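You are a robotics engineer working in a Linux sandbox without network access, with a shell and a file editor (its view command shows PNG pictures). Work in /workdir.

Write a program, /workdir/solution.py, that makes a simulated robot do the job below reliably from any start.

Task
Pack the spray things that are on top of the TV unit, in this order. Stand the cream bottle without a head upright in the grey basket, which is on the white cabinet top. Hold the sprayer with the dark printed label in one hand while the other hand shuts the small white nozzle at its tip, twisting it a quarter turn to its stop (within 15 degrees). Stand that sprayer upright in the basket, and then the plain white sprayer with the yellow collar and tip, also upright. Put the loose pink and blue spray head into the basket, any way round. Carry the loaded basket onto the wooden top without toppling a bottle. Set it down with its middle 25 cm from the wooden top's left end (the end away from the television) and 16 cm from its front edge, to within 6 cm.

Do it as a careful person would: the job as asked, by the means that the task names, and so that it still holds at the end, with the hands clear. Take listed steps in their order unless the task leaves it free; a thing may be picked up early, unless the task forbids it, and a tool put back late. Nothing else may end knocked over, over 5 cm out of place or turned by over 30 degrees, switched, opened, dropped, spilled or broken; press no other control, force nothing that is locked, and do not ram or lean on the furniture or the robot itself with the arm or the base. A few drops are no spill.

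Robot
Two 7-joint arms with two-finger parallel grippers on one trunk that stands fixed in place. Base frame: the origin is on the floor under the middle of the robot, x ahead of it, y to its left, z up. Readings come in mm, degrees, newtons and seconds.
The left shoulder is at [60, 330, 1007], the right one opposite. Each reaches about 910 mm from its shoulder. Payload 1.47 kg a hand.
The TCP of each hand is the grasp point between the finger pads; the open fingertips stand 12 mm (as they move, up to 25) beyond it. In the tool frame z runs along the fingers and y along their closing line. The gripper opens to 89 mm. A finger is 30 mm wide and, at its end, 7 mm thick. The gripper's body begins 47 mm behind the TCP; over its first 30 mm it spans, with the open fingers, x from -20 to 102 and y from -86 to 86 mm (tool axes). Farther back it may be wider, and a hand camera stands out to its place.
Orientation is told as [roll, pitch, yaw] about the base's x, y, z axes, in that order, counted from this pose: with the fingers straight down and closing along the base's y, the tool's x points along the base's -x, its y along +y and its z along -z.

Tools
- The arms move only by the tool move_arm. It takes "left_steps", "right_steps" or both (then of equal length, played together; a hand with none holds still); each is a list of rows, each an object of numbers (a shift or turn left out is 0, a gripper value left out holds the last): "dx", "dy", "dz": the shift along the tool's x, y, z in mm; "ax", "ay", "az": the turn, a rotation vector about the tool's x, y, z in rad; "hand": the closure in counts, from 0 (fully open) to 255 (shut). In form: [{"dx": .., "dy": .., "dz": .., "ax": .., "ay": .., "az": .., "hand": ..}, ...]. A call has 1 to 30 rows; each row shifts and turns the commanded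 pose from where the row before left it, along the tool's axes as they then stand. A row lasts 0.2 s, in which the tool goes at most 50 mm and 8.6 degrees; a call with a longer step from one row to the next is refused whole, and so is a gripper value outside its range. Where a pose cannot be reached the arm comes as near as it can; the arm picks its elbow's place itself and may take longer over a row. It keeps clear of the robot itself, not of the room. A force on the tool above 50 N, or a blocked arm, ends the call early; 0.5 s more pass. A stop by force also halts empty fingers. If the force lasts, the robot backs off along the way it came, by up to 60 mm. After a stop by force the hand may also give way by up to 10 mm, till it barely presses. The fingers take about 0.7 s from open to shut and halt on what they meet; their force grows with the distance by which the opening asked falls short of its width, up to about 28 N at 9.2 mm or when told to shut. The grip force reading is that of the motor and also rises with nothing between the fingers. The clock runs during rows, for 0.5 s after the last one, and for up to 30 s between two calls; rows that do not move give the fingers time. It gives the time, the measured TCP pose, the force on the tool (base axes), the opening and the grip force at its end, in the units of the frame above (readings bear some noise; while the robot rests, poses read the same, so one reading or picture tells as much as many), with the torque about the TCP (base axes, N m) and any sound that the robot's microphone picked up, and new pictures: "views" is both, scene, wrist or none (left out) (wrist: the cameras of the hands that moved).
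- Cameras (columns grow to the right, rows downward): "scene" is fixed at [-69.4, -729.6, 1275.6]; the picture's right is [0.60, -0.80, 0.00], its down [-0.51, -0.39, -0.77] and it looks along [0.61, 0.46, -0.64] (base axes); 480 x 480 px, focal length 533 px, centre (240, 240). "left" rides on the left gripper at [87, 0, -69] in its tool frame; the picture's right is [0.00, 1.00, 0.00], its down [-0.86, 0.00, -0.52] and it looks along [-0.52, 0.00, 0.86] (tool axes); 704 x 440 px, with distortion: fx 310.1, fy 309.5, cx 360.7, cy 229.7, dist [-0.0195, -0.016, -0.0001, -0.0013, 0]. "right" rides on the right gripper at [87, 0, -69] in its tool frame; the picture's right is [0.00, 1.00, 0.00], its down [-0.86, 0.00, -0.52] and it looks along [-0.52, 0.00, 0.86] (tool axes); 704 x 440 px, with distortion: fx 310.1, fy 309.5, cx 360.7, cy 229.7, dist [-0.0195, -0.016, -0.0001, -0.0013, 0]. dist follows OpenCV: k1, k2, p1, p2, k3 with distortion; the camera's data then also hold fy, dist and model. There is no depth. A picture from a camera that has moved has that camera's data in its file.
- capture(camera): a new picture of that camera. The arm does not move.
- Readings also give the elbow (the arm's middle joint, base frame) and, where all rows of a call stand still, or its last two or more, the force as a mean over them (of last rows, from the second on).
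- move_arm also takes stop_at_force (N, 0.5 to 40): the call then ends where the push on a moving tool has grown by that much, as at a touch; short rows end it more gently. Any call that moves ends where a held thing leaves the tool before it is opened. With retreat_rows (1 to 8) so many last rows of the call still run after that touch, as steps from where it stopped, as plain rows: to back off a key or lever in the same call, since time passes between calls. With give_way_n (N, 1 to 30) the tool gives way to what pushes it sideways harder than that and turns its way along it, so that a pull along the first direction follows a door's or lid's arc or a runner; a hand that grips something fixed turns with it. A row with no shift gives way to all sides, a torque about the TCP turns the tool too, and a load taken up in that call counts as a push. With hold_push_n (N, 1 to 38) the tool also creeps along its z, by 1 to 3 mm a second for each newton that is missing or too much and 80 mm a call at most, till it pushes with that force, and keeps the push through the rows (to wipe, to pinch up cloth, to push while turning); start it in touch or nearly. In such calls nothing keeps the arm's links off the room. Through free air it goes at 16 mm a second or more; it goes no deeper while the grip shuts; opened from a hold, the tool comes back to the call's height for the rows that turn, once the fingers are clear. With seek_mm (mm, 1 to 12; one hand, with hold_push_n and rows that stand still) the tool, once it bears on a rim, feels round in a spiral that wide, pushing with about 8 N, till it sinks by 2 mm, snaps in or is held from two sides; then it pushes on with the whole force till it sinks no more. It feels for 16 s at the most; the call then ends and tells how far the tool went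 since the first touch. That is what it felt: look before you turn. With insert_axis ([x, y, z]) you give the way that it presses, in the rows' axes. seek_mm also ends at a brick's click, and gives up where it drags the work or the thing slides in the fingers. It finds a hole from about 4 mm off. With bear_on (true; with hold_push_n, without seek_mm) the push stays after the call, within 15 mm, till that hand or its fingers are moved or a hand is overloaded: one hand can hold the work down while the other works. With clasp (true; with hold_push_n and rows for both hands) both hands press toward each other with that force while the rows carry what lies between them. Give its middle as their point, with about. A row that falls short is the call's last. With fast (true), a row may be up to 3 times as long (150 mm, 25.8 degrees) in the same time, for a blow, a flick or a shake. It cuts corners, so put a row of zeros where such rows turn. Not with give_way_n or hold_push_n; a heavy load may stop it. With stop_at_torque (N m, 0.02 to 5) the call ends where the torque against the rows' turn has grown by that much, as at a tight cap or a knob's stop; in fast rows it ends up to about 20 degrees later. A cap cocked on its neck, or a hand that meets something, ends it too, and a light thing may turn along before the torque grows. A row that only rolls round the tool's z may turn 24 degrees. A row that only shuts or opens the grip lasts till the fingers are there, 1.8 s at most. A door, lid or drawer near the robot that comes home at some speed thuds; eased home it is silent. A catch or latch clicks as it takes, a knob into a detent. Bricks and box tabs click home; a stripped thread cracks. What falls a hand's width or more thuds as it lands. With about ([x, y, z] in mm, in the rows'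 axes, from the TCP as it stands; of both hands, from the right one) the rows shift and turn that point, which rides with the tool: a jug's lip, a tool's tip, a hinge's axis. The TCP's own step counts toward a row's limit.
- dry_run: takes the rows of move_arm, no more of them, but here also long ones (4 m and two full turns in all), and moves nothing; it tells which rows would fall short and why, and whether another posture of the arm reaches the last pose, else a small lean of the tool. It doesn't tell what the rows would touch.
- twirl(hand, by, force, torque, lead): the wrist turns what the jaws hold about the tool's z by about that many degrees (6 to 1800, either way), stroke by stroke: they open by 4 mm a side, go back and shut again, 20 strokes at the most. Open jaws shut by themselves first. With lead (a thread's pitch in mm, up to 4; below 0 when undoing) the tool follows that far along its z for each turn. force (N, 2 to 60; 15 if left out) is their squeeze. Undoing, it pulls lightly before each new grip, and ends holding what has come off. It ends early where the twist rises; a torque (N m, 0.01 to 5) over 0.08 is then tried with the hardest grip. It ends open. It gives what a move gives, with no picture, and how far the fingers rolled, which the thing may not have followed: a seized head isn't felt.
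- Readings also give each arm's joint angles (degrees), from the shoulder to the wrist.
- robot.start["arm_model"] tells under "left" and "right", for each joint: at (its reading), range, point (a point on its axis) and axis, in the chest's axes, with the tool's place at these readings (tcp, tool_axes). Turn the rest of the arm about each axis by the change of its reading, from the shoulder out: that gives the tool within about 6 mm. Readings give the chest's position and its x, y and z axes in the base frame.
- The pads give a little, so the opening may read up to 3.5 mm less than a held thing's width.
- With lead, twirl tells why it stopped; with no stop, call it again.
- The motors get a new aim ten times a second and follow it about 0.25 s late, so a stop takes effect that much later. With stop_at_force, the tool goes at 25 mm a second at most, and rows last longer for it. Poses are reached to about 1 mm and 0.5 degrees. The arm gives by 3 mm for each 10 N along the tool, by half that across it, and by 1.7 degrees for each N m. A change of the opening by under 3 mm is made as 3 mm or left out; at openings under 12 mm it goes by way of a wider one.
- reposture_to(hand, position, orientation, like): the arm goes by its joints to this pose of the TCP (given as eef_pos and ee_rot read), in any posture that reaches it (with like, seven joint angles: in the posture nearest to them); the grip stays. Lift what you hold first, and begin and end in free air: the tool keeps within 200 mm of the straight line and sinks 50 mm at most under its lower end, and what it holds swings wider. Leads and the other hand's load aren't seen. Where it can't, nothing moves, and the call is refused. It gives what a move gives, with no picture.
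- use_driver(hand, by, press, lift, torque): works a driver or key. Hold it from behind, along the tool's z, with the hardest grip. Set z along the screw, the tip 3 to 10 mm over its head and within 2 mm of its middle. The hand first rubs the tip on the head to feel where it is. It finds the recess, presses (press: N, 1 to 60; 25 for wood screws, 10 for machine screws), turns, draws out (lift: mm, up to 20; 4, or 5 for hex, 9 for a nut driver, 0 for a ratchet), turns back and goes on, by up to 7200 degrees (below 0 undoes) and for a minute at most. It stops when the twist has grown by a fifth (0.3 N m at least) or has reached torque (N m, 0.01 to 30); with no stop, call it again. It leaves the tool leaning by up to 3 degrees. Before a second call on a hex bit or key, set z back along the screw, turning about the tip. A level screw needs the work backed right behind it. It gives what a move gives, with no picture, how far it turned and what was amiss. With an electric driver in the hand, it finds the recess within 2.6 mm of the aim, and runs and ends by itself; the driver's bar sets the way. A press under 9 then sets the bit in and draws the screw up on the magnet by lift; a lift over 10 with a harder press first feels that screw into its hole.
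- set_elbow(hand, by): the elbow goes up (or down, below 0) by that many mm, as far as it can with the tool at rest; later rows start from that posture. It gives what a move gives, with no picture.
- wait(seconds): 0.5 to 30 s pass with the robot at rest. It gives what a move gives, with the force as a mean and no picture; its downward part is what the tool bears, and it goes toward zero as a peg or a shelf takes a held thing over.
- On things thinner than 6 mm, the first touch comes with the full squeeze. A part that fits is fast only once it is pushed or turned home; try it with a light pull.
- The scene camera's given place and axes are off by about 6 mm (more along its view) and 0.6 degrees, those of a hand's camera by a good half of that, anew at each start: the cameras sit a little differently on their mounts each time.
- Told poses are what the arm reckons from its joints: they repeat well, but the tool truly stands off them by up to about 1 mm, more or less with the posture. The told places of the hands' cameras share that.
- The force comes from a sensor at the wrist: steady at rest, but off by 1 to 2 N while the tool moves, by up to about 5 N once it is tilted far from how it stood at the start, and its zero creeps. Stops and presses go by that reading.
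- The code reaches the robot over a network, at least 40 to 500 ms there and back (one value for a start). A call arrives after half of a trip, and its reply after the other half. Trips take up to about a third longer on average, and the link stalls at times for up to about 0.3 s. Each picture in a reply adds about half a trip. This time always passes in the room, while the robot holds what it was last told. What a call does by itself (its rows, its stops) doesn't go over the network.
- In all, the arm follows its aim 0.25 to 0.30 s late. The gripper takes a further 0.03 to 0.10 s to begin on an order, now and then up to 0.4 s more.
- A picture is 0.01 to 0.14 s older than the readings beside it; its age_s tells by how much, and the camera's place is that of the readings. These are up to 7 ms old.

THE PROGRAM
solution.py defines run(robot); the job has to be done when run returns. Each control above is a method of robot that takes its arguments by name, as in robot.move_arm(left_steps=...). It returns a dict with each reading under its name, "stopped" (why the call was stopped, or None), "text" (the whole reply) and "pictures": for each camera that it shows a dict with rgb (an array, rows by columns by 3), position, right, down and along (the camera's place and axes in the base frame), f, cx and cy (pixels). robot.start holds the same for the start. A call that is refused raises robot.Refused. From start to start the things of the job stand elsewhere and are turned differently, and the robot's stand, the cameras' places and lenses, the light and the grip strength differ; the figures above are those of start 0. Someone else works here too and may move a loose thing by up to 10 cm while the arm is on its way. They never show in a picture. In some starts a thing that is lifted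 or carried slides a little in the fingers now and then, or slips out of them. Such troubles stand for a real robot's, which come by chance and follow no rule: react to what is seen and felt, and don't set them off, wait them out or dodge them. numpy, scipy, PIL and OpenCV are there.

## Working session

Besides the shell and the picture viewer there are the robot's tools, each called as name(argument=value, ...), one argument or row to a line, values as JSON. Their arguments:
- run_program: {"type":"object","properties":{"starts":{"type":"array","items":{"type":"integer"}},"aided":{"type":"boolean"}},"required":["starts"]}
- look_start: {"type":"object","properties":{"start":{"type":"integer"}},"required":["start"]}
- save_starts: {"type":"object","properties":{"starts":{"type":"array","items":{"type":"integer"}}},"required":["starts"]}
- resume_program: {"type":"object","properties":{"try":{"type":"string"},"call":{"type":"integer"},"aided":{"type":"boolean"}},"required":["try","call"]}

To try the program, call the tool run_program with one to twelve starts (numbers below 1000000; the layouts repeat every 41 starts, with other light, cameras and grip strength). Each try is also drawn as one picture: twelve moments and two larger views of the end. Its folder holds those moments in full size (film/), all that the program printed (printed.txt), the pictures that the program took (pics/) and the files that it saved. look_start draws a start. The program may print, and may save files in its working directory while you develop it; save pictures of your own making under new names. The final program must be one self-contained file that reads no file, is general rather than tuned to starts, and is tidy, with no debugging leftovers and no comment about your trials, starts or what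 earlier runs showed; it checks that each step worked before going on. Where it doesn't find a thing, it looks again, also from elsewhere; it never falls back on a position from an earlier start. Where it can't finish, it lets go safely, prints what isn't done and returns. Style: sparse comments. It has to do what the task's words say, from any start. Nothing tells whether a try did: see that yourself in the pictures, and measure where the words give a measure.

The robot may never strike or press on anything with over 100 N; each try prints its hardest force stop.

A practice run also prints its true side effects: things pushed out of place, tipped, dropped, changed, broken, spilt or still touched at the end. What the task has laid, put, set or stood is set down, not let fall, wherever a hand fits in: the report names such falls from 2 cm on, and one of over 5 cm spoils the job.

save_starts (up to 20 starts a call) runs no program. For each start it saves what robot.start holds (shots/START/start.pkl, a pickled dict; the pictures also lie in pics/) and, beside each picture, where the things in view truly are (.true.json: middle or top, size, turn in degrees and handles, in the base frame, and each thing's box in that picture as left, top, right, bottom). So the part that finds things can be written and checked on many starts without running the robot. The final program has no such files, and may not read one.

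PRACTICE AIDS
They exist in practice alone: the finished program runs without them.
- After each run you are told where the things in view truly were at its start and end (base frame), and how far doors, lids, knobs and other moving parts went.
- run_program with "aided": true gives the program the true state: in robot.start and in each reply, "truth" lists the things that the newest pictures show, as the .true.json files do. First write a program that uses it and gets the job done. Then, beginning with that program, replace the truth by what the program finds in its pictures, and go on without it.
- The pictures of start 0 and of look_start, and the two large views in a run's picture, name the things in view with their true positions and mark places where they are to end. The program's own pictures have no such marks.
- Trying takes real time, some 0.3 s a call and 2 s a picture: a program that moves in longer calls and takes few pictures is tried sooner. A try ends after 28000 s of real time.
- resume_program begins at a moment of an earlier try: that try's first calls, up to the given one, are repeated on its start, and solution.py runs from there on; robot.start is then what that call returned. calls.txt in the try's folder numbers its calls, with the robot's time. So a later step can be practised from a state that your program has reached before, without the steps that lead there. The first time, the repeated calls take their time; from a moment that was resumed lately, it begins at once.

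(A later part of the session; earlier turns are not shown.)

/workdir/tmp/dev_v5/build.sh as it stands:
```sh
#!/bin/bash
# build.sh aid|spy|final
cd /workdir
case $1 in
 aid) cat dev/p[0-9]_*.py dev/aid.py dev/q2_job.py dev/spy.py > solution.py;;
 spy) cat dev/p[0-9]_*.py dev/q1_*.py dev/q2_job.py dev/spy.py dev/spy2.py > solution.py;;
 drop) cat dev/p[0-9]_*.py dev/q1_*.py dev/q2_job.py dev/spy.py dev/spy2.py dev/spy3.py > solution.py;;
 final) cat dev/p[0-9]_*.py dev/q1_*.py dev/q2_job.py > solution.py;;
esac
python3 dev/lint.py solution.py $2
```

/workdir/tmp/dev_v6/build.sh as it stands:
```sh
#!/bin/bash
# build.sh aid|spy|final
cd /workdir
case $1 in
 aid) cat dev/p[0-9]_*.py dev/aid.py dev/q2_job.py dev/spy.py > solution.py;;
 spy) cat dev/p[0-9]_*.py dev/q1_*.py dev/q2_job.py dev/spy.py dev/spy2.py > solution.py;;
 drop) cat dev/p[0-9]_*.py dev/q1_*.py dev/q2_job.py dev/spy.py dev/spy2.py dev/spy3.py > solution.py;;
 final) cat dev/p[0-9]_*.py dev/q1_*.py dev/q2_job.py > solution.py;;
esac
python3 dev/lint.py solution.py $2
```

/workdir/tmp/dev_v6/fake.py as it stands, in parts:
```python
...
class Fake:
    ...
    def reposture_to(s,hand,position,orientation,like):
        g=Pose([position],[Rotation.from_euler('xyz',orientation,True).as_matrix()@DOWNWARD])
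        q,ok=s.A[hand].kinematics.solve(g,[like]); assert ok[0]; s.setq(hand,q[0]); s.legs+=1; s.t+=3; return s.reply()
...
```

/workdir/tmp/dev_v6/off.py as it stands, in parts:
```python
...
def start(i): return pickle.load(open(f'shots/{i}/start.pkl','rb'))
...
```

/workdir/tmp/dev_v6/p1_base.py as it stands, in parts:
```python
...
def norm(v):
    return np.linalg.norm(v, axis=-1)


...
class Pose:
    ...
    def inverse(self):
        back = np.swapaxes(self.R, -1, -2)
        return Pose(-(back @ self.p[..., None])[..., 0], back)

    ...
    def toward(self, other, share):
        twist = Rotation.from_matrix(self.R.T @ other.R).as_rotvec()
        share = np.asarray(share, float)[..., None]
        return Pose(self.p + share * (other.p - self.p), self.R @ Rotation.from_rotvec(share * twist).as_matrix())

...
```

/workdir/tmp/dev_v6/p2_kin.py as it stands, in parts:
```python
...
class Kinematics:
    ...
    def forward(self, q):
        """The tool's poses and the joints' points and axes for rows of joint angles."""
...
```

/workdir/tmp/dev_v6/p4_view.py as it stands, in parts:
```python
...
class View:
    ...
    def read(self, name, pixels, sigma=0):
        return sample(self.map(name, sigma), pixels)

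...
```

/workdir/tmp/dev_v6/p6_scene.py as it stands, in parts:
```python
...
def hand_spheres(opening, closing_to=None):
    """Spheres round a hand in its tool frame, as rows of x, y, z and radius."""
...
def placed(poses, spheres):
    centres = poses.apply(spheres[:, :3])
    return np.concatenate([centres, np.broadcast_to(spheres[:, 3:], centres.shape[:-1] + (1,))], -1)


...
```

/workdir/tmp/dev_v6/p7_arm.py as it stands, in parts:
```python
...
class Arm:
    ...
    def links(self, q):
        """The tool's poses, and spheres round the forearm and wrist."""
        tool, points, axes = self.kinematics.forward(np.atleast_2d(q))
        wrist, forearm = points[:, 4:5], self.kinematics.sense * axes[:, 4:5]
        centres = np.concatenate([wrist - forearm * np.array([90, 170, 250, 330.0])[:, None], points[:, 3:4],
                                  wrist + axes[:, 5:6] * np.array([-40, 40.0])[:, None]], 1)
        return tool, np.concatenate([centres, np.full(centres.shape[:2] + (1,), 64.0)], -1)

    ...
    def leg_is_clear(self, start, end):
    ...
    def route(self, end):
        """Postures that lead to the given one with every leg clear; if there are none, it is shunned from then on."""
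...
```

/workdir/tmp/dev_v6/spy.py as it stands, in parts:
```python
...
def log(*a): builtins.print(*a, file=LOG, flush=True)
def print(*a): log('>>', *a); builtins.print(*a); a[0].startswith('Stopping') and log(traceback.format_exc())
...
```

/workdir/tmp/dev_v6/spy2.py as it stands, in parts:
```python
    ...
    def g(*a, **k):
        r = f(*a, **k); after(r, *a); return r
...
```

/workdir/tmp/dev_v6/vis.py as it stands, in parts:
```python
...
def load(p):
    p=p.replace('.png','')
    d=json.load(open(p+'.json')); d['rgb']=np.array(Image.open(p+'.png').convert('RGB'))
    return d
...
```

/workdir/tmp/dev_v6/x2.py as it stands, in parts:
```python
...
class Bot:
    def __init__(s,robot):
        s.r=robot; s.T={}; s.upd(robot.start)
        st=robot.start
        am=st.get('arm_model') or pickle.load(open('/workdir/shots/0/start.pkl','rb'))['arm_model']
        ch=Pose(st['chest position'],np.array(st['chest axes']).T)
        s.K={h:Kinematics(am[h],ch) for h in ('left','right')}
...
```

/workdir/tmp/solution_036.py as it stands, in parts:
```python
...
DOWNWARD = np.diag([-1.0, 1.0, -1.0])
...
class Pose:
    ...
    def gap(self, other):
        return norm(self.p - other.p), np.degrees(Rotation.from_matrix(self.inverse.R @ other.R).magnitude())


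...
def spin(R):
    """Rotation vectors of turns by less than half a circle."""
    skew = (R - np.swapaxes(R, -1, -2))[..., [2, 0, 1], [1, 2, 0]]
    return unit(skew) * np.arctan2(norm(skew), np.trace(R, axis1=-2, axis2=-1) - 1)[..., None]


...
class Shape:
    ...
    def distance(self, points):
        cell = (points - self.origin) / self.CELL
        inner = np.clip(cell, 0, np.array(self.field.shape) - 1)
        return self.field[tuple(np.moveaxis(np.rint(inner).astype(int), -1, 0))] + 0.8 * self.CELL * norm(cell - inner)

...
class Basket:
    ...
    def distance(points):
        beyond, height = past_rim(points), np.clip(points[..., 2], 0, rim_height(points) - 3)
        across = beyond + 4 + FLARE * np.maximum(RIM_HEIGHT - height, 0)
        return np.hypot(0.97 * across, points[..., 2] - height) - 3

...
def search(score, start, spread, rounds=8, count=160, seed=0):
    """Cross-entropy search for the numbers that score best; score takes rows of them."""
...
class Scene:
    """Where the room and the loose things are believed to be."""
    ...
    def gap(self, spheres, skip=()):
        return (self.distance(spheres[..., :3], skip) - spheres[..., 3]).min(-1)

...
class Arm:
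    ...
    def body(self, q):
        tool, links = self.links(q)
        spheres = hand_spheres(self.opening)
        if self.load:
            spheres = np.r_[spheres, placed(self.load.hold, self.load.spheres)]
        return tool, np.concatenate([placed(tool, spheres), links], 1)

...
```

```bash
cd /workdir; dev/build.sh final; cat > tmp/b2.py <<'EOF'
import sys; sys.path.insert(0,'tmp')
import numpy as np, pickle
from solution_036 import *
np.set_printoptions(precision=1,suppress=True,linewidth=170)
st=pickle.load(open('shots/4/start.pkl','rb'))
sc=Scene(); sc.room=Pose(np.array([400,-59,0.]),np.eye(3))
R=dict(st); arms=[Arm(None,R,sc,s) for s in('left','right')]; arms[0].other,arms[1].other=arms[::-1]
a=arms[1]; R['right_opening']=4.5; R['left_joint angles']=[-12.8,-20.9,-1.7,160.1,3.9,31.5,-17.6]
Q={115:[-30.7,45.0,35.5,111.5,70.3,31.8,117.8],116:[-0.4,48.3,14.8,86.2,31.6,63.0,123.7],117:[-0.6,46.2,14.8,90.1,31.6,61.9,122.1],118:[32.1,36.3,3.1,89.3,5.8,64.3,33.8]}
for k,q in Q.items():
    t,b=a.body(np.array([q])); g=sc.distance(b[0,:,:3])-b[0,:,3]
    print(k,t.p[0],'gap',g.min().round(1),'sphere',g.argmin(),len(g),g[-14:])
q0,q1=np.array(Q[115]),np.array(Q[116])
for f in np.arange(0,2.6,.2):
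    q=q0+f*(q1-q0); t,g=a.gap(q[None]); print('%.1f'%f,q,t.p[0],g,Rotation.from_matrix(t.R[0]@DOWNWARD).as_euler('xyz',True))
EOF
python3 tmp/b2.py; grep -n "def set_down" -A62 dev/q2_job.py
```

```text
115 [ 635.1 -191.9  763.3] gap 57.6 sphere 35 46 [ 81.6  89.3 100.1  57.6 160.6 153.7 139.2 175.4 216.5 192.8 180.9 106.2 162.3  96.1]
116 [602.2 -92.  772.1] gap -10.3 sphere 34 46 [ 66.9   9.4 -10.3  10.  128.  113.6  92.2 109.1 164.5 219.9 201.1 123.4  55.9  37.5]
117 [587.4 -95.7 769.7] gap 2.2 sphere 34 46 [ 80.9  22.4   2.2  23.9 140.9 126.6 105.3 119.  172.7 226.3 200.8 122.6  68.1  49.2]
118 [517.   15.6 821.4] gap 74.8 sphere 36 46 [158.8 110.5  95.1 183.8  74.8 102.6 120.  205.2 233.2 195.2 178.6 101.7 125.2 166.4]
0.0 [-30.7  45.   35.5 111.5  70.3  31.8 117.8] [ 635.1 -191.9  763.3] [57.6] [ 55.7 -11.9 -14.2]
0.2 [-24.6  45.7  31.4 106.4  62.6  38.  119. ] [ 639.4 -162.7  770.2] [36.] [ 54.9 -15.3  -3.7]
0.4 [-18.6  46.3  27.2 101.4  54.8  44.3 120.2] [ 636.2 -136.4  773.9] [20.8] [ 52.4 -17.5   7.6]
0.6 [-12.5  47.   23.1  96.3  47.1  50.5 121.3] [ 627.2 -115.   774.7] [12.] [ 48.6 -18.2  19.6]
0.8 [ -6.5  47.6  18.9  91.3  39.3  56.8 122.5] [615.  -99.9 773.6] [2.6] [ 43.8 -17.   31.7]
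1.0 [ -0.4  48.3  14.8  86.2  31.6  63.  123.7] [602.2 -92.  772.1] [-10.3] [ 38.7 -13.8  43.4]
1.2 [  5.7  49.   10.7  81.1  23.9  69.2 124.9] [591.1 -91.1 772.6] [-18.2] [33.6 -8.6 54.1]
1.4 [ 11.7  49.6   6.5  76.1  16.1  75.5 126.1] [583.8 -95.8 777.3] [-21.1] [28.8 -1.8 63.3]
1.6 [ 17.8  50.3   2.4  71.    8.4  81.7 127.2] [ 581.2 -104.1  788.8] [-19.1] [24.2  6.5 70.9]
1.8 [ 23.8  50.9  -1.8  66.    0.6  88.  128.4] [ 583.1 -113.1  809.2] [-12.2] [19.5 15.8 76.6]
2.0 [ 29.9  51.6  -5.9  60.9  -7.1  94.2 129.6] [ 587.9 -119.8  840. ] [-0.3] [14.  25.6 79.9]
2.2 [ 36.   52.3 -10.   55.8 -14.8 100.4 130.8] [ 592.8 -121.7  881.6] [16.9] [ 7.  35.5 80.2]
2.4 [ 42.   52.9 -14.2  50.8 -22.6 106.7 132. ] [ 594.2 -116.9  933.4] [40.] [-3.1 44.6 76.3]
144:    def set_down(self, arm):
145-        name, plan = arm.load.name, self.plan_set_down(arm)
146-        above, basket = plan.grips.stops(self.scene, name, plan.goal)[-1], self.scene.poses[BASKET]
147-        arm.other.park()
148-        arm.travel(above, plan.posture)
149-        view = arm.look()
150-        self.lookout.check_hold(arm, [view])
151-        goal = plan.goal
152-        if self.scene.over_basket(goal.p):
153-            self.lookout.confirm(BASKET, view)
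154-            goal = self.scene.poses[BASKET] @ basket.inverse @ goal
155-        stops = plan.grips.as_held(arm.load).stops(self.scene, name, goal)
156-        hover, near, _, tool, *_, now_above = stops
157-        distance, angle = now_above.gap(above)
158-        if distance > 40 or angle > 12 or not arm.can_pass(stops[::-1], plan.grips.spheres):
159-            raise Mishap(f"the place for {name} has changed")
160-        arm.glide(now_above)
161-        touched = arm.glide(tool.shifted(30 * UP), step=10, stop_at_force=3.5) \
162-            or arm.glide(tool.shifted(-26 * UP), step=3, stop_at_force=3)
163-        early = arm.pose.p[2] - tool.p[2]
164-        if early > 27 or not (touched or name == SPRAY_HEAD):
165-            arm.glide(now_above, step=25)
166-            self.scene.unsure.update([BASKET, *self.scene.contents()])
167-            raise Mishap(f"{name} did not come to rest where expected")
168-        arm.unload()
169-        self.withdraw(arm, plan.grips.opening, near.shifted(early * UP), hover.shifted(early * UP))
170-
171-    def shut_nozzle(self, holder):
172-        helper, plan = holder.other, plan_twist(holder)
173-        if plan is None:
174-            return
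175-        station, posture, roll, helper_posture = plan
176-        holder.travel(station @ holder.load.hold.inverse, posture)
177-        helper.grip(32)
178-        helper.travel(holder.held @ nozzle_tool(roll, 60), helper_posture)
179-        for _ in range(3):
180-            self.lookout.check_hold(holder, [holder.look(), helper.look()])
181-            sprayer = holder.held
182-            helper.glide(sprayer @ nozzle_tool(roll, 60), sprayer @ nozzle_tool(roll, 20))
183-            try:
184-                if self.pinch_nozzle(helper, sprayer @ nozzle_tool(roll)):
185-                    self.twist(helper)
186-            finally:
187-                helper.grip(32)
188-                helper.glide(helper.pose.backed(60), step=20)
189-            holder.check_grip()
190-            if self.nozzle_shut:
191-                break
192-            helper.glide(sprayer @ nozzle_tool(roll, 60))
193-        helper.park()
194-
195-    def pinch_nozzle(self, helper, tool):
196-        """Shuts the fingers on the nozzle; a wider grip is on the head behind it, a narrower one on its very tip."""
197-        for _ in range(3):
198-            if helper.glide(tool, step=5, stop_at_force=6):
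199-                return False
200-            helper.shut()
201-            if 13 < helper.opening < 16:
202-                return True
203-            tool = tool.backed(2.5 if helper.opening > 14.5 else -3)
204-            helper.grip(32)
205-        return False
206-
```

```bash
cd /workdir; cat >> tmp/b2.py <<'EOF'
print('--- joint line 115->118')
q0,q1=np.array(Q[115]),np.array(Q[118]); T=a.links(np.array([q0,q1]))[0]
eul=lambda R:Rotation.from_matrix(R@DOWNWARD).as_euler('xyz',True)
for f in np.arange(0,1.01,.125):
    q=q0+f*(q1-q0); t,g=a.gap(q[None]); s=T[0].toward(T[1],np.array([f]))
    print('%.2f'%f,q,t.p[0],g,eul(t.R[0]),'| straight',s.p[0],eul(s.R[0]),'gap %.0f'%sc.gap(placed(s,hand_spheres(4.5)))[0])
print('clear',a.leg_is_clear(q0,q1),'turn',T[0].gap(T[1]))
R['right_joint angles']=Q[115]; print(a.route(q1))
print(a.kinematics.low,a.kinematics.high)
EOF
python3 tmp/b2.py | sed -n '/---/,$p'; grep -h " travel \|/travel " runs/0[123]*/log.txt runs/041*/log.txt | grep -v REFUSED | awk '{for(i=1;i<=NF;i++) if($i=="o"){print $(i+2)}}' | sort -n | uniq -c | tail -40 | tr '\n' ';'; grep -l "blocked" runs/*/log.txt runs/*/printed.txt | tr '\n' ' '
```

```text
--- joint line 115->118
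0.00 [-30.7  45.   35.5 111.5  70.3  31.8 117.8] [ 635.1 -191.9  763.3] [57.6] [ 55.7 -11.9 -14.2] | straight [ 635.1 -191.9  763.3] [ 55.7 -11.9 -14.2] gap 58
0.12 [-22.9  43.9  31.4 108.7  62.2  35.9 107.3] [ 626.6 -149.3  768. ] [48.3] [ 49.7 -24.6   6.4] | straight [ 620.3 -165.9  770.5] [ 55. -22.   6.] gap 45
0.25 [-15.   42.8  27.4 106.   54.2  39.9  96.8] [ 612.4 -110.1  771.9] [51.] [ 39.4 -34.2  30.8] | straight [ 605.5 -140.   777.8] [ 50.2 -31.3  28.3] gap 38
0.38 [ -7.2  41.7  23.4 103.2  46.1  44.   86.3] [594.3 -75.8 775.4] [48.7] [ 25.6 -39.   58.9] | straight [ 590.8 -114.1  785.1] [ 40.8 -38.   53.6] gap 11
0.50 [  0.7  40.6  19.3 100.4  38.   48.   75.8] [574.5 -47.5 779.1] [44.] [ 11.7 -38.2  88. ] | straight [576.  -88.1 792.3] [ 28.  -40.5  81.8] gap -5
0.62 [ 8.6 39.6 15.2 97.6 30.  52.1 65.3] [555.3 -25.2 784.2] [46.3] [  1.6 -33.1 114.6] | straight [561.3 -62.2 799.6] [ 15.2 -38.1 110. ] gap -6
0.75 [16.4 38.5 11.2 94.8 21.9 56.2 54.8] [538.5  -8.2 791.9] [55.8] [ -3.2 -25.7 137.8] | straight [546.5 -36.3 806.8] [  5.8 -31.4 135.4] gap 11
0.88 [24.2 37.4  7.2 92.1 13.9 60.2 44.3] [525.6   4.8 803.9] [69.7] [ -3.4 -18.2 158.6] | straight [531.7 -10.4 814.1] [  0.9 -22.2 157.7] gap 46
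1.00 [32.1 36.3  3.1 89.3  5.8 64.3 33.8] [517.   15.6 821.4] [74.8] [  0.1 -12.  178. ] | straight [517.   15.6 821.4] [  0.1 -12.  178. ] gap 75
clear True turn (np.float64(245.6457322147588), np.float64(179.77903688327143))
[array([32.1, 36.3,  3.1, 89.3,  5.8, 64.3, 33.8])]
[-175. -116. -175.   -3. -175.  -95. -175.] [175. 118. 175. 181. 175. 178. 175.]
    874 0.0;   1943 1.0;    618 2.0;    166 3.0;     90 4.0;     49 5.0;     33 6.0;     12 7.0;     16 8.0;     11 9.0;      5 10.0;      5 11.0;      5 12.0;      4 13.0;      3 14.0;      2 15.0;      1 22.0;runs/017_start62/log.txt runs/020_start99/log.txt runs/017_start62/printed.txt runs/020_start99/printed.txt runs/040_start2054/printed.txt runs/042_start2054/printed.txt runs/044_start2054/printed.txt 
```

```bash
cd /workdir; cat >> tmp/b2.py <<'EOF'
print('=== mirrored')
q0,q1=np.array(Q[115]),np.array(Q[116]); S=T[0]
for f in (1,1.2,1.4,1.5,1.6,1.7,1.8,2):
    M=a.links((q0+f*(q1-q0))[None])[0][0]; G=Pose(2*M.p-S.p,M.R@S.R.T@M.R)
    print(f,G.p,eul(G.R),'tilt %.0f'%(180-G.tilt),'turn',S.gap(M))
EOF
python3 tmp/b2.py | sed -n '/===/,$p'; grep -h -B3 -A3 "blocked" runs/017_start62/log.txt runs/020_start99/log.txt | cut -c1-190; grep -h "REFUSED" runs/*/log.txt | cut -c1-130 | sort | uniq -c | sort -rn | awk '{$1=$1};1' | cut -c1-150 | head -12; grep -n "def plan_set_down" -A34 dev/q2_job.py
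```

```text
=== mirrored
1 [569.2   7.8 781. ] [27.9 -1.  98.7] tilt 28 turn (np.float64(105.47843718859818), np.float64(56.19476235762356))
1.2 [547.2   9.7 781.8] [ 27.8  12.6 118.2] tilt 30 turn (np.float64(110.32054764377246), np.float64(67.61118071185871))
1.4 [532.5   0.2 791.3] [ 32.1  26.6 138.4] tilt 41 turn (np.float64(109.74760129525643), np.float64(78.8668963580184))
1.5 [528.7  -7.5 800.8] [ 36.3  33.2 149.5] tilt 48 turn (np.float64(108.05183995822755), np.float64(84.39472638493315))
1.6 [527.3 -16.3 814.3] [ 42.2  39.  161.8] tilt 55 turn (np.float64(106.09900779574353), np.float64(89.83227550834856))
1.7 [528.2 -25.5 832.3] [ 49.8  43.8 175.6] tilt 62 turn (np.float64(104.71436885800054), np.float64(95.1603127572655))
1.8 [531.1 -34.3 855.2] [  59.1   47.2 -169.2] tilt 70 turn (np.float64(104.98900359645113), np.float64(100.35836659551208))
2 [540.7 -47.8 916.8] [  79.7   48.5 -137.2] tilt 83 turn (np.float64(115.35018545054629), np.float64(110.27650419554719))
   DETECT id crea e128.0 t42 slants [28, 44]
405 t775 l look_at/travel/travel [602.4 392.3 727. ] F [-0.6 -0.4 -0.8] o 66.0 2.0  
406 look l detect/study_bottle/look_at/look
407 t778 l look_at/travel/travel [577.  497.6 690.2] F [-1.  -0.6 -1.3] o 66.0 22.0 stopped (left hand): the arm was blocked (forearm on something outside); the commanded pose is now the mea
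>> Trying again: the left arm was stopped: stopped (left hand): the arm was blocked (forearm on something outside); the commanded pose is now the measured one.
408 t780 r look_at/travel/travel [552.9  15.3 766.5] F [ 0.3 -0.2  0.3] o 0.0 1.0  
409 look r find_all/find/look_at/look
410 t785 r look_at/travel/travel [533.9  45.3 754.4] F [-0.1 -0.2  0.7] o 0.0 2.0  
--
131 t310 l pack/set_down/glide [589.3 115.6 589. ] F [-0.9 -0.6 -0.8] o 4.3   
132 t313 l pack/set_down/glide [589.3 116.7 560.7] F [-1.2 -0.4  0.5] o 4.3  stopped in row 12 (left hand): the force on the tool changed by as much as was asked; the commanded pose now lies
133 t315 l set_down/withdraw/grip [589.3 116.6 560.6] F [-0.8 -0.6 -0.7] o 38.0   
134 t317 l set_down/withdraw/glide [594.4 172.8 643.6] F [-1.  -0.7 -0.4] o 38.0  stopped in row 7 (left hand): the arm was blocked (hand on something outside); the commanded pose is now the
>> Setback: the left arm was stopped: stopped in row 7 (left hand): the arm was blocked (hand on something outside); the commanded pose is now the measured one.
135 look l pack/find_all/find/look
   match pink q0.45 e2.3 t173/1 moved 1
136 t319 l look_at/rise/glide [593.5 172.2 686.3] F [-0.6 -0.6 -0.7] o 38.0   
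8 REFUSED reposture_to it found no way there; nothing moved
2 REFUSED reposture_to it found no way there; nothing moved [ 47.7 29.1 6.8 109.9 12. 22.5 -40.9] {'hand': array('right', dtyp
1 REFUSED reposture_to it found no way there; nothing moved [-15.7 26.2 8. 138.1 -3.4 -13.6 -6.1] {'hand': array('right', dtyp
1 REFUSED reposture_to it found no way there; nothing moved [ 50. 50.6 -2.4 109.2 3.4 -14.3 1.1] {'hand': array('right', dtyp
1 REFUSED reposture_to it found no way there; nothing moved [ 31.9 54.9 -6.1 100.3 -15.2 60.4 -0.7] {'hand': array('right', dtyp
1 REFUSED reposture_to it found no way there; nothing moved [ 23.1 36.7 14.9 95.4 29.3 38.3 -85.1] {'hand': array('left', dtype
1 REFUSED reposture_to it found no way there; nothing moved [ 17.6 7.4 -5.3 132.3 -26.3 28.3 58.1] {'hand': array('left', dtype
1 REFUSED reposture_to it found no way there; nothing moved [ 3.7 24.3 -0.5 121. -4.2 19.7 -80.3] {'hand': array('right', dtyp
135:    def plan_set_down(self, arm):
136-        name, grips = arm.load.name, self.taken_by.grips
137-        plan = Plan() if self.needs_twist(name) else plan_placing(arm, grips, *self.basket_places(name))
138-        if plan.cost == np.inf:
139-            plan = plan_placing(arm, grips, *free_places(self.scene, name))
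140-        if plan.cost == np.inf:
141-            raise Mishap(f"there is no place for {name}")
142-        return plan
143-
144-    def set_down(self, arm):
145-        name, plan = arm.load.name, self.plan_set_down(arm)
146-        above, basket = plan.grips.stops(self.scene, name, plan.goal)[-1], self.scene.poses[BASKET]
147-        arm.other.park()
148-        arm.travel(above, plan.posture)
149-        view = arm.look()
150-        self.lookout.check_hold(arm, [view])
151-        goal = plan.goal
152-        if self.scene.over_basket(goal.p):
153-            self.lookout.confirm(BASKET, view)
154-            goal = self.scene.poses[BASKET] @ basket.inverse @ goal
155-        stops = plan.grips.as_held(arm.load).stops(self.scene, name, goal)
156-        hover, near, _, tool, *_, now_above = stops
157-        distance, angle = now_above.gap(above)
158-        if distance > 40 or angle > 12 or not arm.can_pass(stops[::-1], plan.grips.spheres):
159-            raise Mishap(f"the place for {name} has changed")
160-        arm.glide(now_above)
161-        touched = arm.glide(tool.shifted(30 * UP), step=10, stop_at_force=3.5) \
162-            or arm.glide(tool.shifted(-26 * UP), step=3, stop_at_force=3)
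163-        early = arm.pose.p[2] - tool.p[2]
164-        if early > 27 or not (touched or name == SPRAY_HEAD):
165-            arm.glide(now_above, step=25)
166-            self.scene.unsure.update([BASKET, *self.scene.contents()])
167-            raise Mishap(f"{name} did not come to rest where expected")
168-        arm.unload()
169-        self.withdraw(arm, plan.grips.opening, near.shifted(early * UP), hover.shifted(early * UP))
```

```bash
cd /workdir; cat > solution.py <<'EOF'
def run(robot):
    t = robot.start["time"]
    r = robot.reposture_to(hand="right", position=[517.6, 15.6, 821.2], orientation=[0.2, -12.0, 178.0], like=[32.1, 36.3, 3.1, 89.3, 5.8, 64.3, 33.8])
    print(r["stopped"], r["time"] - t, r["right_eef_pos"], r["right_joint angles"])
    print(r["text"][:300])
EOF
```

```text
(no output)
```

resume_program(
  try="040_start2054",
  call=115,
)

```text
start 2054: the program ran to its end; ended at 297 s after 1 calls; force stops 0; side effects: bottle/cap is still touched; picture: runs/046_start2054/film.png
truly, at the start (base frame, mm): spray bottle middle [471.0, -172.0, 519.0], turned 93.0 degrees; grey basket top [485.0, 117.0, 423.0], turned 90.0 degrees; garden sprayer middle [448.0, -320.0, 519.0], turned -90.0 degrees; triggerless white spray head nozzle middle [448.0, -271.0, 645.0], turned to 90.0 degrees (shut 0.0, open 90.0); triggerless sprayer middle [448.0, -490.0, 519.0], turned -90.0 degrees; pink and blue spray head middle [669.0, -100.0, 485.0], turned -3.0 degrees; basket middle [485.0, 117.0, 473.0], turned 90.0 degrees; wooden tv unit top top [560.0, -340.0, 442.0], turned -90.0 degrees; triggerless white spray head middle [448.0, -316.0, 550.0], turned -90.0 degrees; triggerless yellow-tipped spray head nozzle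 middle [448.0, -441.0, 645.0], turned to 90.0 degrees (shut 0.0, open 90.0); tv light switch middle [703.0, 20.0, 625.0], turned to 6.0 degrees (shut -6.0, open 6.0); wall lights switch middle [703.0, 51.0, 625.0], turned to 6.0 degrees (shut -6.0, open 6.0); ceiling light switch middle [703.0, 82.0, 625.0], turned to 6.0 degrees (shut -6.0, open 6.0); triggerless yellow-tipped spray head middle [448.0, -486.0, 550.0], turned -90.0 degrees; pink and blue spray head trigger middle [650.0, -56.0, 452.0], turned to -0.0 degrees (shut 0.0, open 20.0)
truly, at the end (base frame, mm): spray bottle middle [444.0, 205.0, 500.0], turned 176.0 degrees; grey basket top [485.0, 117.0, 423.0], turned 90.0 degrees; garden sprayer middle [524.0, 119.0, 500.0], turned -120.0 degrees; triggerless white spray head nozzle middle [549.0, 161.0, 626.0], turned to 0.0 degrees (shut 0.0, open 90.0); triggerless sprayer middle [445.0, 31.0, 500.0], turned -15.0 degrees; pink and blue spray head middle [547.0, -80.0, 710.0], turned 55.0 degrees; basket middle [485.0, 117.0, 473.0], turned 90.0 degrees; pink and blue spray head trigger middle [509.0, -80.0, 666.0], turned to -0.0 degrees (shut 0.0, open 20.0); pink and blue spray head nozzle middle [485.0, -84.0, 641.0], turned to 90.0 degrees (shut 0.0, open 90.0); tv light switch middle [703.0, 20.0, 625.0], turned to 6.0 degrees (shut -6.0, open 6.0); wall lights switch middle [703.0, 51.0, 625.0], turned to 6.0 degrees (shut -6.0, open 6.0); ceiling light switch middle [703.0, 82.0, 625.0], turned to 6.0 degrees (shut -6.0, open 6.0); triggerless yellow-tipped spray head middle [442.0, 32.0, 531.0], turned -15.0 degrees; triggerless yellow-tipped spray head nozzle middle [398.0, 44.0, 626.0], turned to 90.0 degrees (shut 0.0, open 90.0);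 triggerless white spray head middle [526.0, 123.0, 531.0], turned -120.0 degrees; basket middle [370.0, 850.0, 813.0], turned -4.0 degrees
truly, parts that move: triggerless white spray head nozzle turns from 0 (shut) to 90 (open) degrees: 90 at the start, 0 to 90 on the way, 0 at the end; triggerless yellow-tipped spray head nozzle turns from 0 (shut) to 90 (open) degrees: 90 at the start, 90 to 90 on the way, 90 at the end; tv light switch turns from -6 (shut) to 6 (open) degrees: 6 at the start, 6 to 6 on the way, 6 at the end; wall lights switch turns from -6 (shut) to 6 (open) degrees: 6 at the start, 6 to 6 on the way, 6 at the end; ceiling light switch turns from -6 (shut) to 6 (open) degrees: 6 at the start, 6 to 6 on the way, 6 at the end; pink and blue spray head trigger turns from 0 (shut) to 20 (open) degrees: -0 at the start, -0 to -0 on the way, -0 at the end; pink and blue spray head nozzle turns from 0 (shut) to 90 (open) degrees: 90 at the start, 90 to 90 on the way, 90 at the end
stopped (right hand): the arm was blocked; the commanded pose is now the measured one 3.6000000000000227 [585.5, -99.4, 768.1] [0.1, 46.1, 13.8, 90.0, 30.8, 62.5, 121.9]
time: 296.6
left_eef_pos: [392.7, 409.0, 859.6]
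left_ee_rot: [0.2, 9.8, -180.0]
left_contact_force: [0.5, -0.2, -0.7]
left_moment: [0.01, 0.06, 0.0]
left_opening: 31.7
left_grasp_force: 0.0
left_joint angles: [-12.8, -21.0, -1.6, 160.2, 3.9, 31.4, -17.6]
left_elbow: [5.2, 319.1, 1299.1]
right_eef_po
```

```bash
cd /workdir; cat dev/p1_base.py dev/p2_kin.py > solution.py; cat >> solution.py <<'EOF'

MODEL = 
EOF
python3 - <<'EOF'
import pickle
st=pickle.load(open('/workdir/shots/4/start.pkl','rb'))
s=open('/workdir/solution.py').read().rstrip()+' '+repr(st['arm_model']['right'])+'''
def run(robot):
    np.set_printoptions(precision=0, suppress=True)
    s = robot.start
    k = Kinematics(MODEL, Pose(s["chest position"], np.array(s["chest axes"]).T))
    q0, q1 = np.array(s["right_joint angles"]), np.array([32.1, 36.3, 3.1, 89.3, 5.8, 64.3, 33.8])
    t = s["time"]
    for f in (.25, .5, .75, 1, .75, .5, .25, 0, .5, 1, .5, 0, .6, 0, .75, 0, .9, 0):
        q = q0 + f * (q1 - q0); tool = k.forward(q[None])[0][0]
        r = robot.reposture_to(hand="right", position=tool.p.tolist(), orientation=Rotation.from_matrix(tool.R @ DOWNWARD).as_euler("xyz", True).tolist(), like=q.tolist())
        print(f, "%.1f s" % (r["time"] - t), np.array(r["right_joint angles"]) - q, r["stopped"] or ""); t = r["time"]
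        if r["stopped"]: print(r["right_joint angles"], r["right_eef_pos"], r["right_ee_rot"]); break
'''
open('/workdir/solution.py','w').write(s)
EOF
python3 -c "import solution"; cp solution.py tmp/probe2.py
```

```text
(no output)
```

resume_program(
  try="040_start2054",
  call=115,
)

```text
start 2054: the program ran to its end; ended at 333 s after 18 calls; force stops 0; side effects: bottle/cap is still touched; picture: runs/047_start2054/film.png
truly, at the start (base frame, mm): spray bottle middle [471.0, -172.0, 519.0], turned 93.0 degrees; grey basket top [485.0, 117.0, 423.0], turned 90.0 degrees; garden sprayer middle [448.0, -320.0, 519.0], turned -90.0 degrees; triggerless white spray head nozzle middle [448.0, -271.0, 645.0], turned to 90.0 degrees (shut 0.0, open 90.0); triggerless sprayer middle [448.0, -490.0, 519.0], turned -90.0 degrees; pink and blue spray head middle [669.0, -100.0, 485.0], turned -3.0 degrees; basket middle [485.0, 117.0, 473.0], turned 90.0 degrees; wooden tv unit top top [560.0, -340.0, 442.0], turned -90.0 degrees; triggerless white spray head middle [448.0, -316.0, 550.0], turned -90.0 degrees; triggerless yellow-tipped spray head nozzle middle [448.0, -441.0, 645.0], turned to 90.0 degrees (shut 0.0, open 90.0); tv light switch middle [703.0, 20.0, 625.0], turned to 6.0 degrees (shut -6.0, open 6.0); wall lights switch middle [703.0, 51.0, 625.0], turned to 6.0 degrees (shut -6.0, open 6.0); ceiling light switch middle [703.0, 82.0, 625.0], turned to 6.0 degrees (shut -6.0, open 6.0); triggerless yellow-tipped spray head middle [448.0, -486.0, 550.0], turned -90.0 degrees; pink and blue spray head trigger middle [650.0, -56.0, 452.0], turned to -0.0 degrees (shut 0.0, open 20.0)
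truly, at the end (base frame, mm): spray bottle middle [444.0, 205.0, 500.0], turned 176.0 degrees; grey basket top [485.0, 117.0, 423.0], turned 90.0 degrees; garden sprayer middle [524.0, 119.0, 500.0], turned -120.0 degrees; triggerless white spray head nozzle middle [549.0, 161.0, 626.0], turned to 0.0 degrees (shut 0.0, open 90.0); triggerless sprayer middle [445.0, 31.0, 500.0], turned -15.0 degrees; pink and blue spray head middle [630.0, -127.0, 715.0], turned 1.0 degrees; basket middle [485.0, 117.0, 473.0], turned 90.0 degrees; pink and blue spray head trigger middle [610.0, -84.0, 681.0], turned to -0.0 degrees (shut 0.0, open 20.0); pink and blue spray head nozzle middle [594.0, -60.0, 660.0], turned to 90.0 degrees (shut 0.0, open 90.0); tv light switch middle [703.0, 20.0, 625.0], turned to 6.0 degrees (shut -6.0, open 6.0); wall lights switch middle [703.0, 51.0, 625.0], turned to 6.0 degrees (shut -6.0, open 6.0); ceiling light switch middle [703.0, 82.0, 625.0], turned to 6.0 degrees (shut -6.0, open 6.0); triggerless yellow-tipped spray head middle [442.0, 32.0, 531.0], turned -15.0 degrees; triggerless yellow-tipped spray head nozzle middle [398.0, 44.0, 626.0], turned to 90.0 degrees (shut 0.0, open 90.0); triggerless white spray head middle [526.0, 123.0, 531.0], turned -120.0 degrees; basket middle [370.0, 850.0, 813.0], turned -4.0 degrees
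truly, parts that move: triggerless white spray head nozzle turns from 0 (shut) to 90 (open) degrees: 90 at the start, 0 to 90 on the way, 0 at the end; triggerless yellow-tipped spray head nozzle turns from 0 (shut) to 90 (open) degrees: 90 at the start, 90 to 90 on the way, 90 at the end; tv light switch turns from -6 (shut) to 6 (open) degrees: 6 at the start, 6 to 6 on the way, 6 at the end; wall lights switch turns from -6 (shut) to 6 (open) degrees: 6 at the start, 6 to 6 on the way, 6 at the end; ceiling light switch turns from -6 (shut) to 6 (open) degrees: 6 at the start, 6 to 6 on the way, 6 at the end; pink and blue spray head trigger turns from 0 (shut) to 20 (open) degrees: -0 at the start, -0 to -0 on the way, -0 at the end; pink and blue spray head nozzle turns from 0 (shut) to 90 (open) degrees: 90 at the start, 90 to 90 on the way, 90 at the end
0.25 1.5 s [ 1. -0. -1.  0.  1.  0. -0.] 
0.5 1.6 s [ 0. -0. -0. -0.  0.  0.  0.] 
0.75 1.5 s [ 0.  0. -0. -0. -0.  0.  0.] 
1 1.7 s [-0.  0.  0.  0. -0.  0.  0.] 
0.75 2.3 s [ 0.  0. -0. -0. -0.  0.  0.] 
0.5 1.5 s [ 1. -0. -1. -0.  1.  0. -1.] 
0.25 1.5 s [ 1. -0. -1. -0.  1.  1. -1.] 
0 1.5 s [ 1. -0. -1. -0.  1.  1. -0.] 
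0.5 2.3 s [ 1. -0. -1.  0.  0. -0. -0.] 
1 2.1 s [-0.  0.  0.  0. -0. -0.  0.] 
0.5 2.0 s [ 1.  0. -1. -0.  1.  1. -0.] 
0 2.3 s [ 1. -0. -1.  0.  1.  1. -1.] 
0.6 2.5 s [ 0.  0. -0.  0.  0.  0. -0.] 
0 2.6 s [ 1. -0. -1. -0.  1.  1. -0.] 
0.75 3.0 s [-0.  0.  0. -0.  0.  0.  0.] 
0 3.0 s [ 1. -1. -1.  0.  1.  1. -1.] 
0.9 3.6 s [-1.  0.  1. -0. -1.  0.  1.] 
0 3.4 s [ 1. -1. -1.  0.  1.  1. -0.]
```

```bash
cd /workdir; dev/build.sh final
cat > tmp/b3.py <<'EOF'
import sys,re,glob; sys.path.insert(0,'tmp')
import numpy as np, pickle
from solution_036 import *
np.set_printoptions(precision=0,suppress=True,linewidth=170)
st=pickle.load(open('shots/4/start.pkl','rb'))
A={s:Arm(None,dict(st),None,s) for s in('left','right')}
for f in sorted(glob.glob('runs/*/log.txt')):
    for l in open(f):
        m=re.search(r"REFUSED.*moved \[([^\]]*)\].*'hand': array\('(\w+)'.*'like': array\(\[([^\]]*)\]",l)
        if m:
            q0=np.array(m[1].split(),float); q1=np.array(m[3].split(','),float)
            T=A[m[2]].links(np.linspace(q0,q1,25))[0]
            turn=np.degrees(norm(spin((T[:-1].inverse@T[1:]).R))).sum()
            print(f[5:-8],m[2],q0,q1,'swept %.0f direct %.0f'%(turn,T[0].gap(T[-1])[1]),T.p[0],T.p[-1])
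EOF
python3 tmp/b3.py; sed -n 1,200p dev/fake.py; grep -n "def gap" -A6 dev/p1_base.py
```

```text
019_start68 right [ 32.  55.  -6. 100. -15.  60.  -1.] [ -18.   54.   15.   94.   32.   71. -146.] swept 136 direct 120 [ 458. -207.  618.] [ 528. -217.  703.]
019_start68 right [-16.  26.   8. 138.  -3. -14.  -6.] [ 12. -10. -19. 159.  35.   0. -42.] swept 12 direct 0 [ 589. -386.  763.] [ 472. -412.  859.]
020_start121 right [  4.  24.  -0. 121.  -4.  20. -80.] [-40.  54.  -1. 136. -58. -66. -10.] swept 88 direct 81 [ 624. -300.  796.] [ 512. -431.  729.]
023_start33 right [ 48.  29.   7. 110.  12.  22. -41.] [ 58.  56.   7.  79.   7.  16. -20.] swept 13 direct 13 [417. 181. 823.] [397. 347. 762.]
023_start33 right [ 48.  29.   7. 110.  12.  22. -41.] [65. 56. -2. 80. -2. 15.  6.] swept 25 direct 25 [417. 181. 823.] [399. 346. 763.]
027_start43 left [ 23.  37.  15.  95.  29.  38. -85.] [ 63.  75.   0.  73.  -0. -28.  -0.] swept 58 direct 45 [ 550. -104.  836.] [ 417. -381.  727.]
028_start239 left [ 18.   7.  -5. 132. -26.  28.  58.] [-25.  12.   4. 156. -29. -39.   2.] swept 46 direct 44 [554. 246. 858.] [539. 399. 860.]
035_start2 right [ 50.  51.  -2. 109.   3. -14.   1.] [-30.   1.   0. 148. -87. -16.  63.] swept 46 direct 45 [506. 147. 698.] [ 490. -412.  860.]
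# offline kinematic stand-in for the robot, with true places instead of vision
exec(open('/workdir/dev/off.py').read())
def true_poses(T):
    P={}
    for n,k in ((CREAM,'spray bottle'),(LABELLED,'garden sprayer'),(PLAIN,'triggerless sprayer')):
        if k in T: P[n]=Pose(np.array(T[k]['centre'])-[0,0,77],yawed(90))
    P[BASKET]=Pose([*T['basket']['centre'][:2],420],yawed(T['basket']['yaw']))
    return P
def head_truth(T):
    h=T['pink and blue spray head']; n=T.get('pink and blue spray head nozzle'); t=T.get('pink and blue spray head trigger')
    if n and t:
        X=unit(n['axis']); Y=unit(t['axis']); Y=unit(Y-X*(X@Y)); return Pose(h['centre'],np.c_[X,Y,np.cross(X,Y)])
class Fake:
    class Refused(Exception): pass
    def __init__(s,i):
        s.start=start(i); s.s=dict(s.start); s.t=0; s.legs=0; s.worst=99; s.roll=0
    def bind(s,job): s.job=job; s.A={a.side:a for a in job.arms}
    def setq(s,h,q):
        P=s.A[h].kinematics.forward(q[None])[0][0]
        s.s[h+'_joint angles']=q; s.s[h+'_eef_pos']=P.p; s.s[h+'_ee_rot']=Rotation.from_matrix(P.R@DOWNWARD).as_euler('xyz',True)
    def reply(s,stopped=None): s.s['stopped']=stopped; return dict(s.s)
    def reposture_to(s,hand,position,orientation,like):
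        g=Pose([position],[Rotation.from_euler('xyz',orientation,True).as_matrix()@DOWNWARD])
        q,ok=s.A[hand].kinematics.solve(g,[like]); assert ok[0]; s.setq(hand,q[0]); s.legs+=1; s.t+=3; return s.reply()
    def wait(s,seconds): s.t+=seconds; return s.reply()
    def capture(s,camera): return s.reply()
    def move_arm(s,stop_at_force=None,give_way_n=None,**k):
        if len(k)>1: return [s.move_arm(stop_at_force,**{key:rows}) for key,rows in k.items()][-1]
        (key,rows),=k.items(); h=key.split('_')[0]; a=s.A[h]; P=a.pose; q=a.read('joint angles'); s.t+=.7+.2*len(rows)
        if 'hand' in rows[0]:
            w=OPEN*(1-rows[0]['hand']/255); s.roll=0; s.s[h+'_moment']=np.zeros(3)
            s.s[h+'_opening']=w or (14.5 if a.other.load and a.other.load.name!=BASKET else s.width); return s.reply()
        for r in rows:
            P=P@Pose([r['dx'],r['dy'],r['dz']],Rotation.from_rotvec([r['ax'],r['ay'],r['az']]).as_matrix())
            q=a.kinematics.solve(stack([P]),[q])[0][0]; s.setq(h,q)
            if a.other.load and a.opening==14.5:
                s.roll+=np.degrees(r['az']); s.s[h+'_moment']=-P.R[:,2]*2*(0.035+0.007*max(0,s.roll-92))
            if stop_at_force and a.load:
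                held=P@a.load.hold; low=held.apply(SHAPES[a.load.name].corners)[:,2].min()
                if low<(a.scene.surface if a.load.name==BASKET else a.scene.ground)(held.p)+1: return s.reply('force')
        return s.reply()
exec(compile(open('dev/q1_lookout.py').read(),'dev/q1_lookout.py','exec'))
class Eye:
    def __init__(s,a): s.pose=a.pose@MOUNT
class Lookout(Lookout):
    def __init__(s,scene,arms): s.scene,s.arms,s.doubts=scene,arms,{}
    def survey(s):
        s.scene.room=Pose(np.array(s.T['wooden tv unit top']['top'])*[1,1,0]+[-160,281,0],np.eye(3))
        for spot in SURVEY: s.look_at(s.scene.room.at([*spot,WOOD_TOP]),500)
        for n,p in s.P.items(): s.scene.put(n,p)
        s.look_at(centre(SPRAY_HEAD,s.P[SPRAY_HEAD]),330)
        return True
    def find(s,n): s.scene.unsure.discard(n)
    def seek(s,n): s.scene.unsure.discard(n)
    def confirm(s,n,v): pass
    def check_hold(s,a,v):
        if len(v)==1 and (a.load.name==SPRAY_HEAD or os.environ.get('ALL')):
            w=s.side_view(a); t=centre(a.load.name,a.held)
            w or s.notes.append('NO SIDE')
    def review(s): s.scene.unsure.clear(); return True
Arm.look=lambda s:Eye(s)
exec(compile(open('dev/q2_job.py').read(),'dev/q2_job.py','exec'))
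GR=all_grips(); all_grips=lambda:GR
def why(scene,sph,skip=()):
    pts,r=sph[...,:3],sph[...,3]; L=scene.room.local(pts); d={n:box_distance(L,*b)-r for n,b in scene.furniture.items()}
    d['robot']=np.min([box_distance(pts,*b) for b in ROBOT],0)-r
    d.update({n:SHAPES[n].distance(p.local(pts))-r for n,p in scene.poses.items()})
    return {n[-12:]:(int(v.min()),int(v.reshape(-1,v.shape[-1]).min(0).argmin())) for n,v in d.items() if v.min()<22 and n not in skip}
def play(i,change=None,verbose=False):
    r=Fake(i); job=Job(r); r.bind(job); T=truth(i); job.lookout.T=T
    P=true_poses(T); H=pickle.load(open('tmp/heads.pkl','rb'))[i]; P[SPRAY_HEAD]=Pose(*H)
    if change: change(P,job,Pose(np.array(T['wooden tv unit top']['top'])*[1,1,0]+[-160,281,0],np.eye(3)))
    job.lookout.P=P; job.lookout.notes=notes=[]; t0=time.time()
    close=job.close_on
    def close_on(name,plan):
        r.width=plan.grips.width; t=job.scene.poses[name]@plan.grips.tools[plan.index]
        (name==BASKET or plan.cost>4) and notes.append('%s %s c%.1f'%(name.split()[1][:3],plan.arm.side[0],plan.cost)+(' %d,%d>%d'%(*plan.grips.tools.p[plan.index,:2],bearing(plan.goal.R[:,0])) if name==BASKET else '')); return close(name,plan)
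    job.close_on=close_on
    if verbose: verbose(job)
    try: job.work(); [job.clear(a) for a in job.arms]
    except Mishap as e: notes.append('STOP %s'%e)
    left=job.undone()
    print(i,left or 'ok','|'.join(notes),'legs',r.legs,'sim %d cpu %d'%(r.t,time.time()-t0),flush=True); return job
if __name__=='__main__':
    for i in map(int,sys.argv[1:]): play(i)
147:    def gap(self, other):
148-        return norm(self.p - other.p), np.degrees(Rotation.from_matrix(self.inverse.R @ other.R).magnitude())
149-
150-
151-def stack(poses):
152-    return Pose(np.array([pose.p for pose in poses]), np.array([pose.R for pose in poses]))
153-
```

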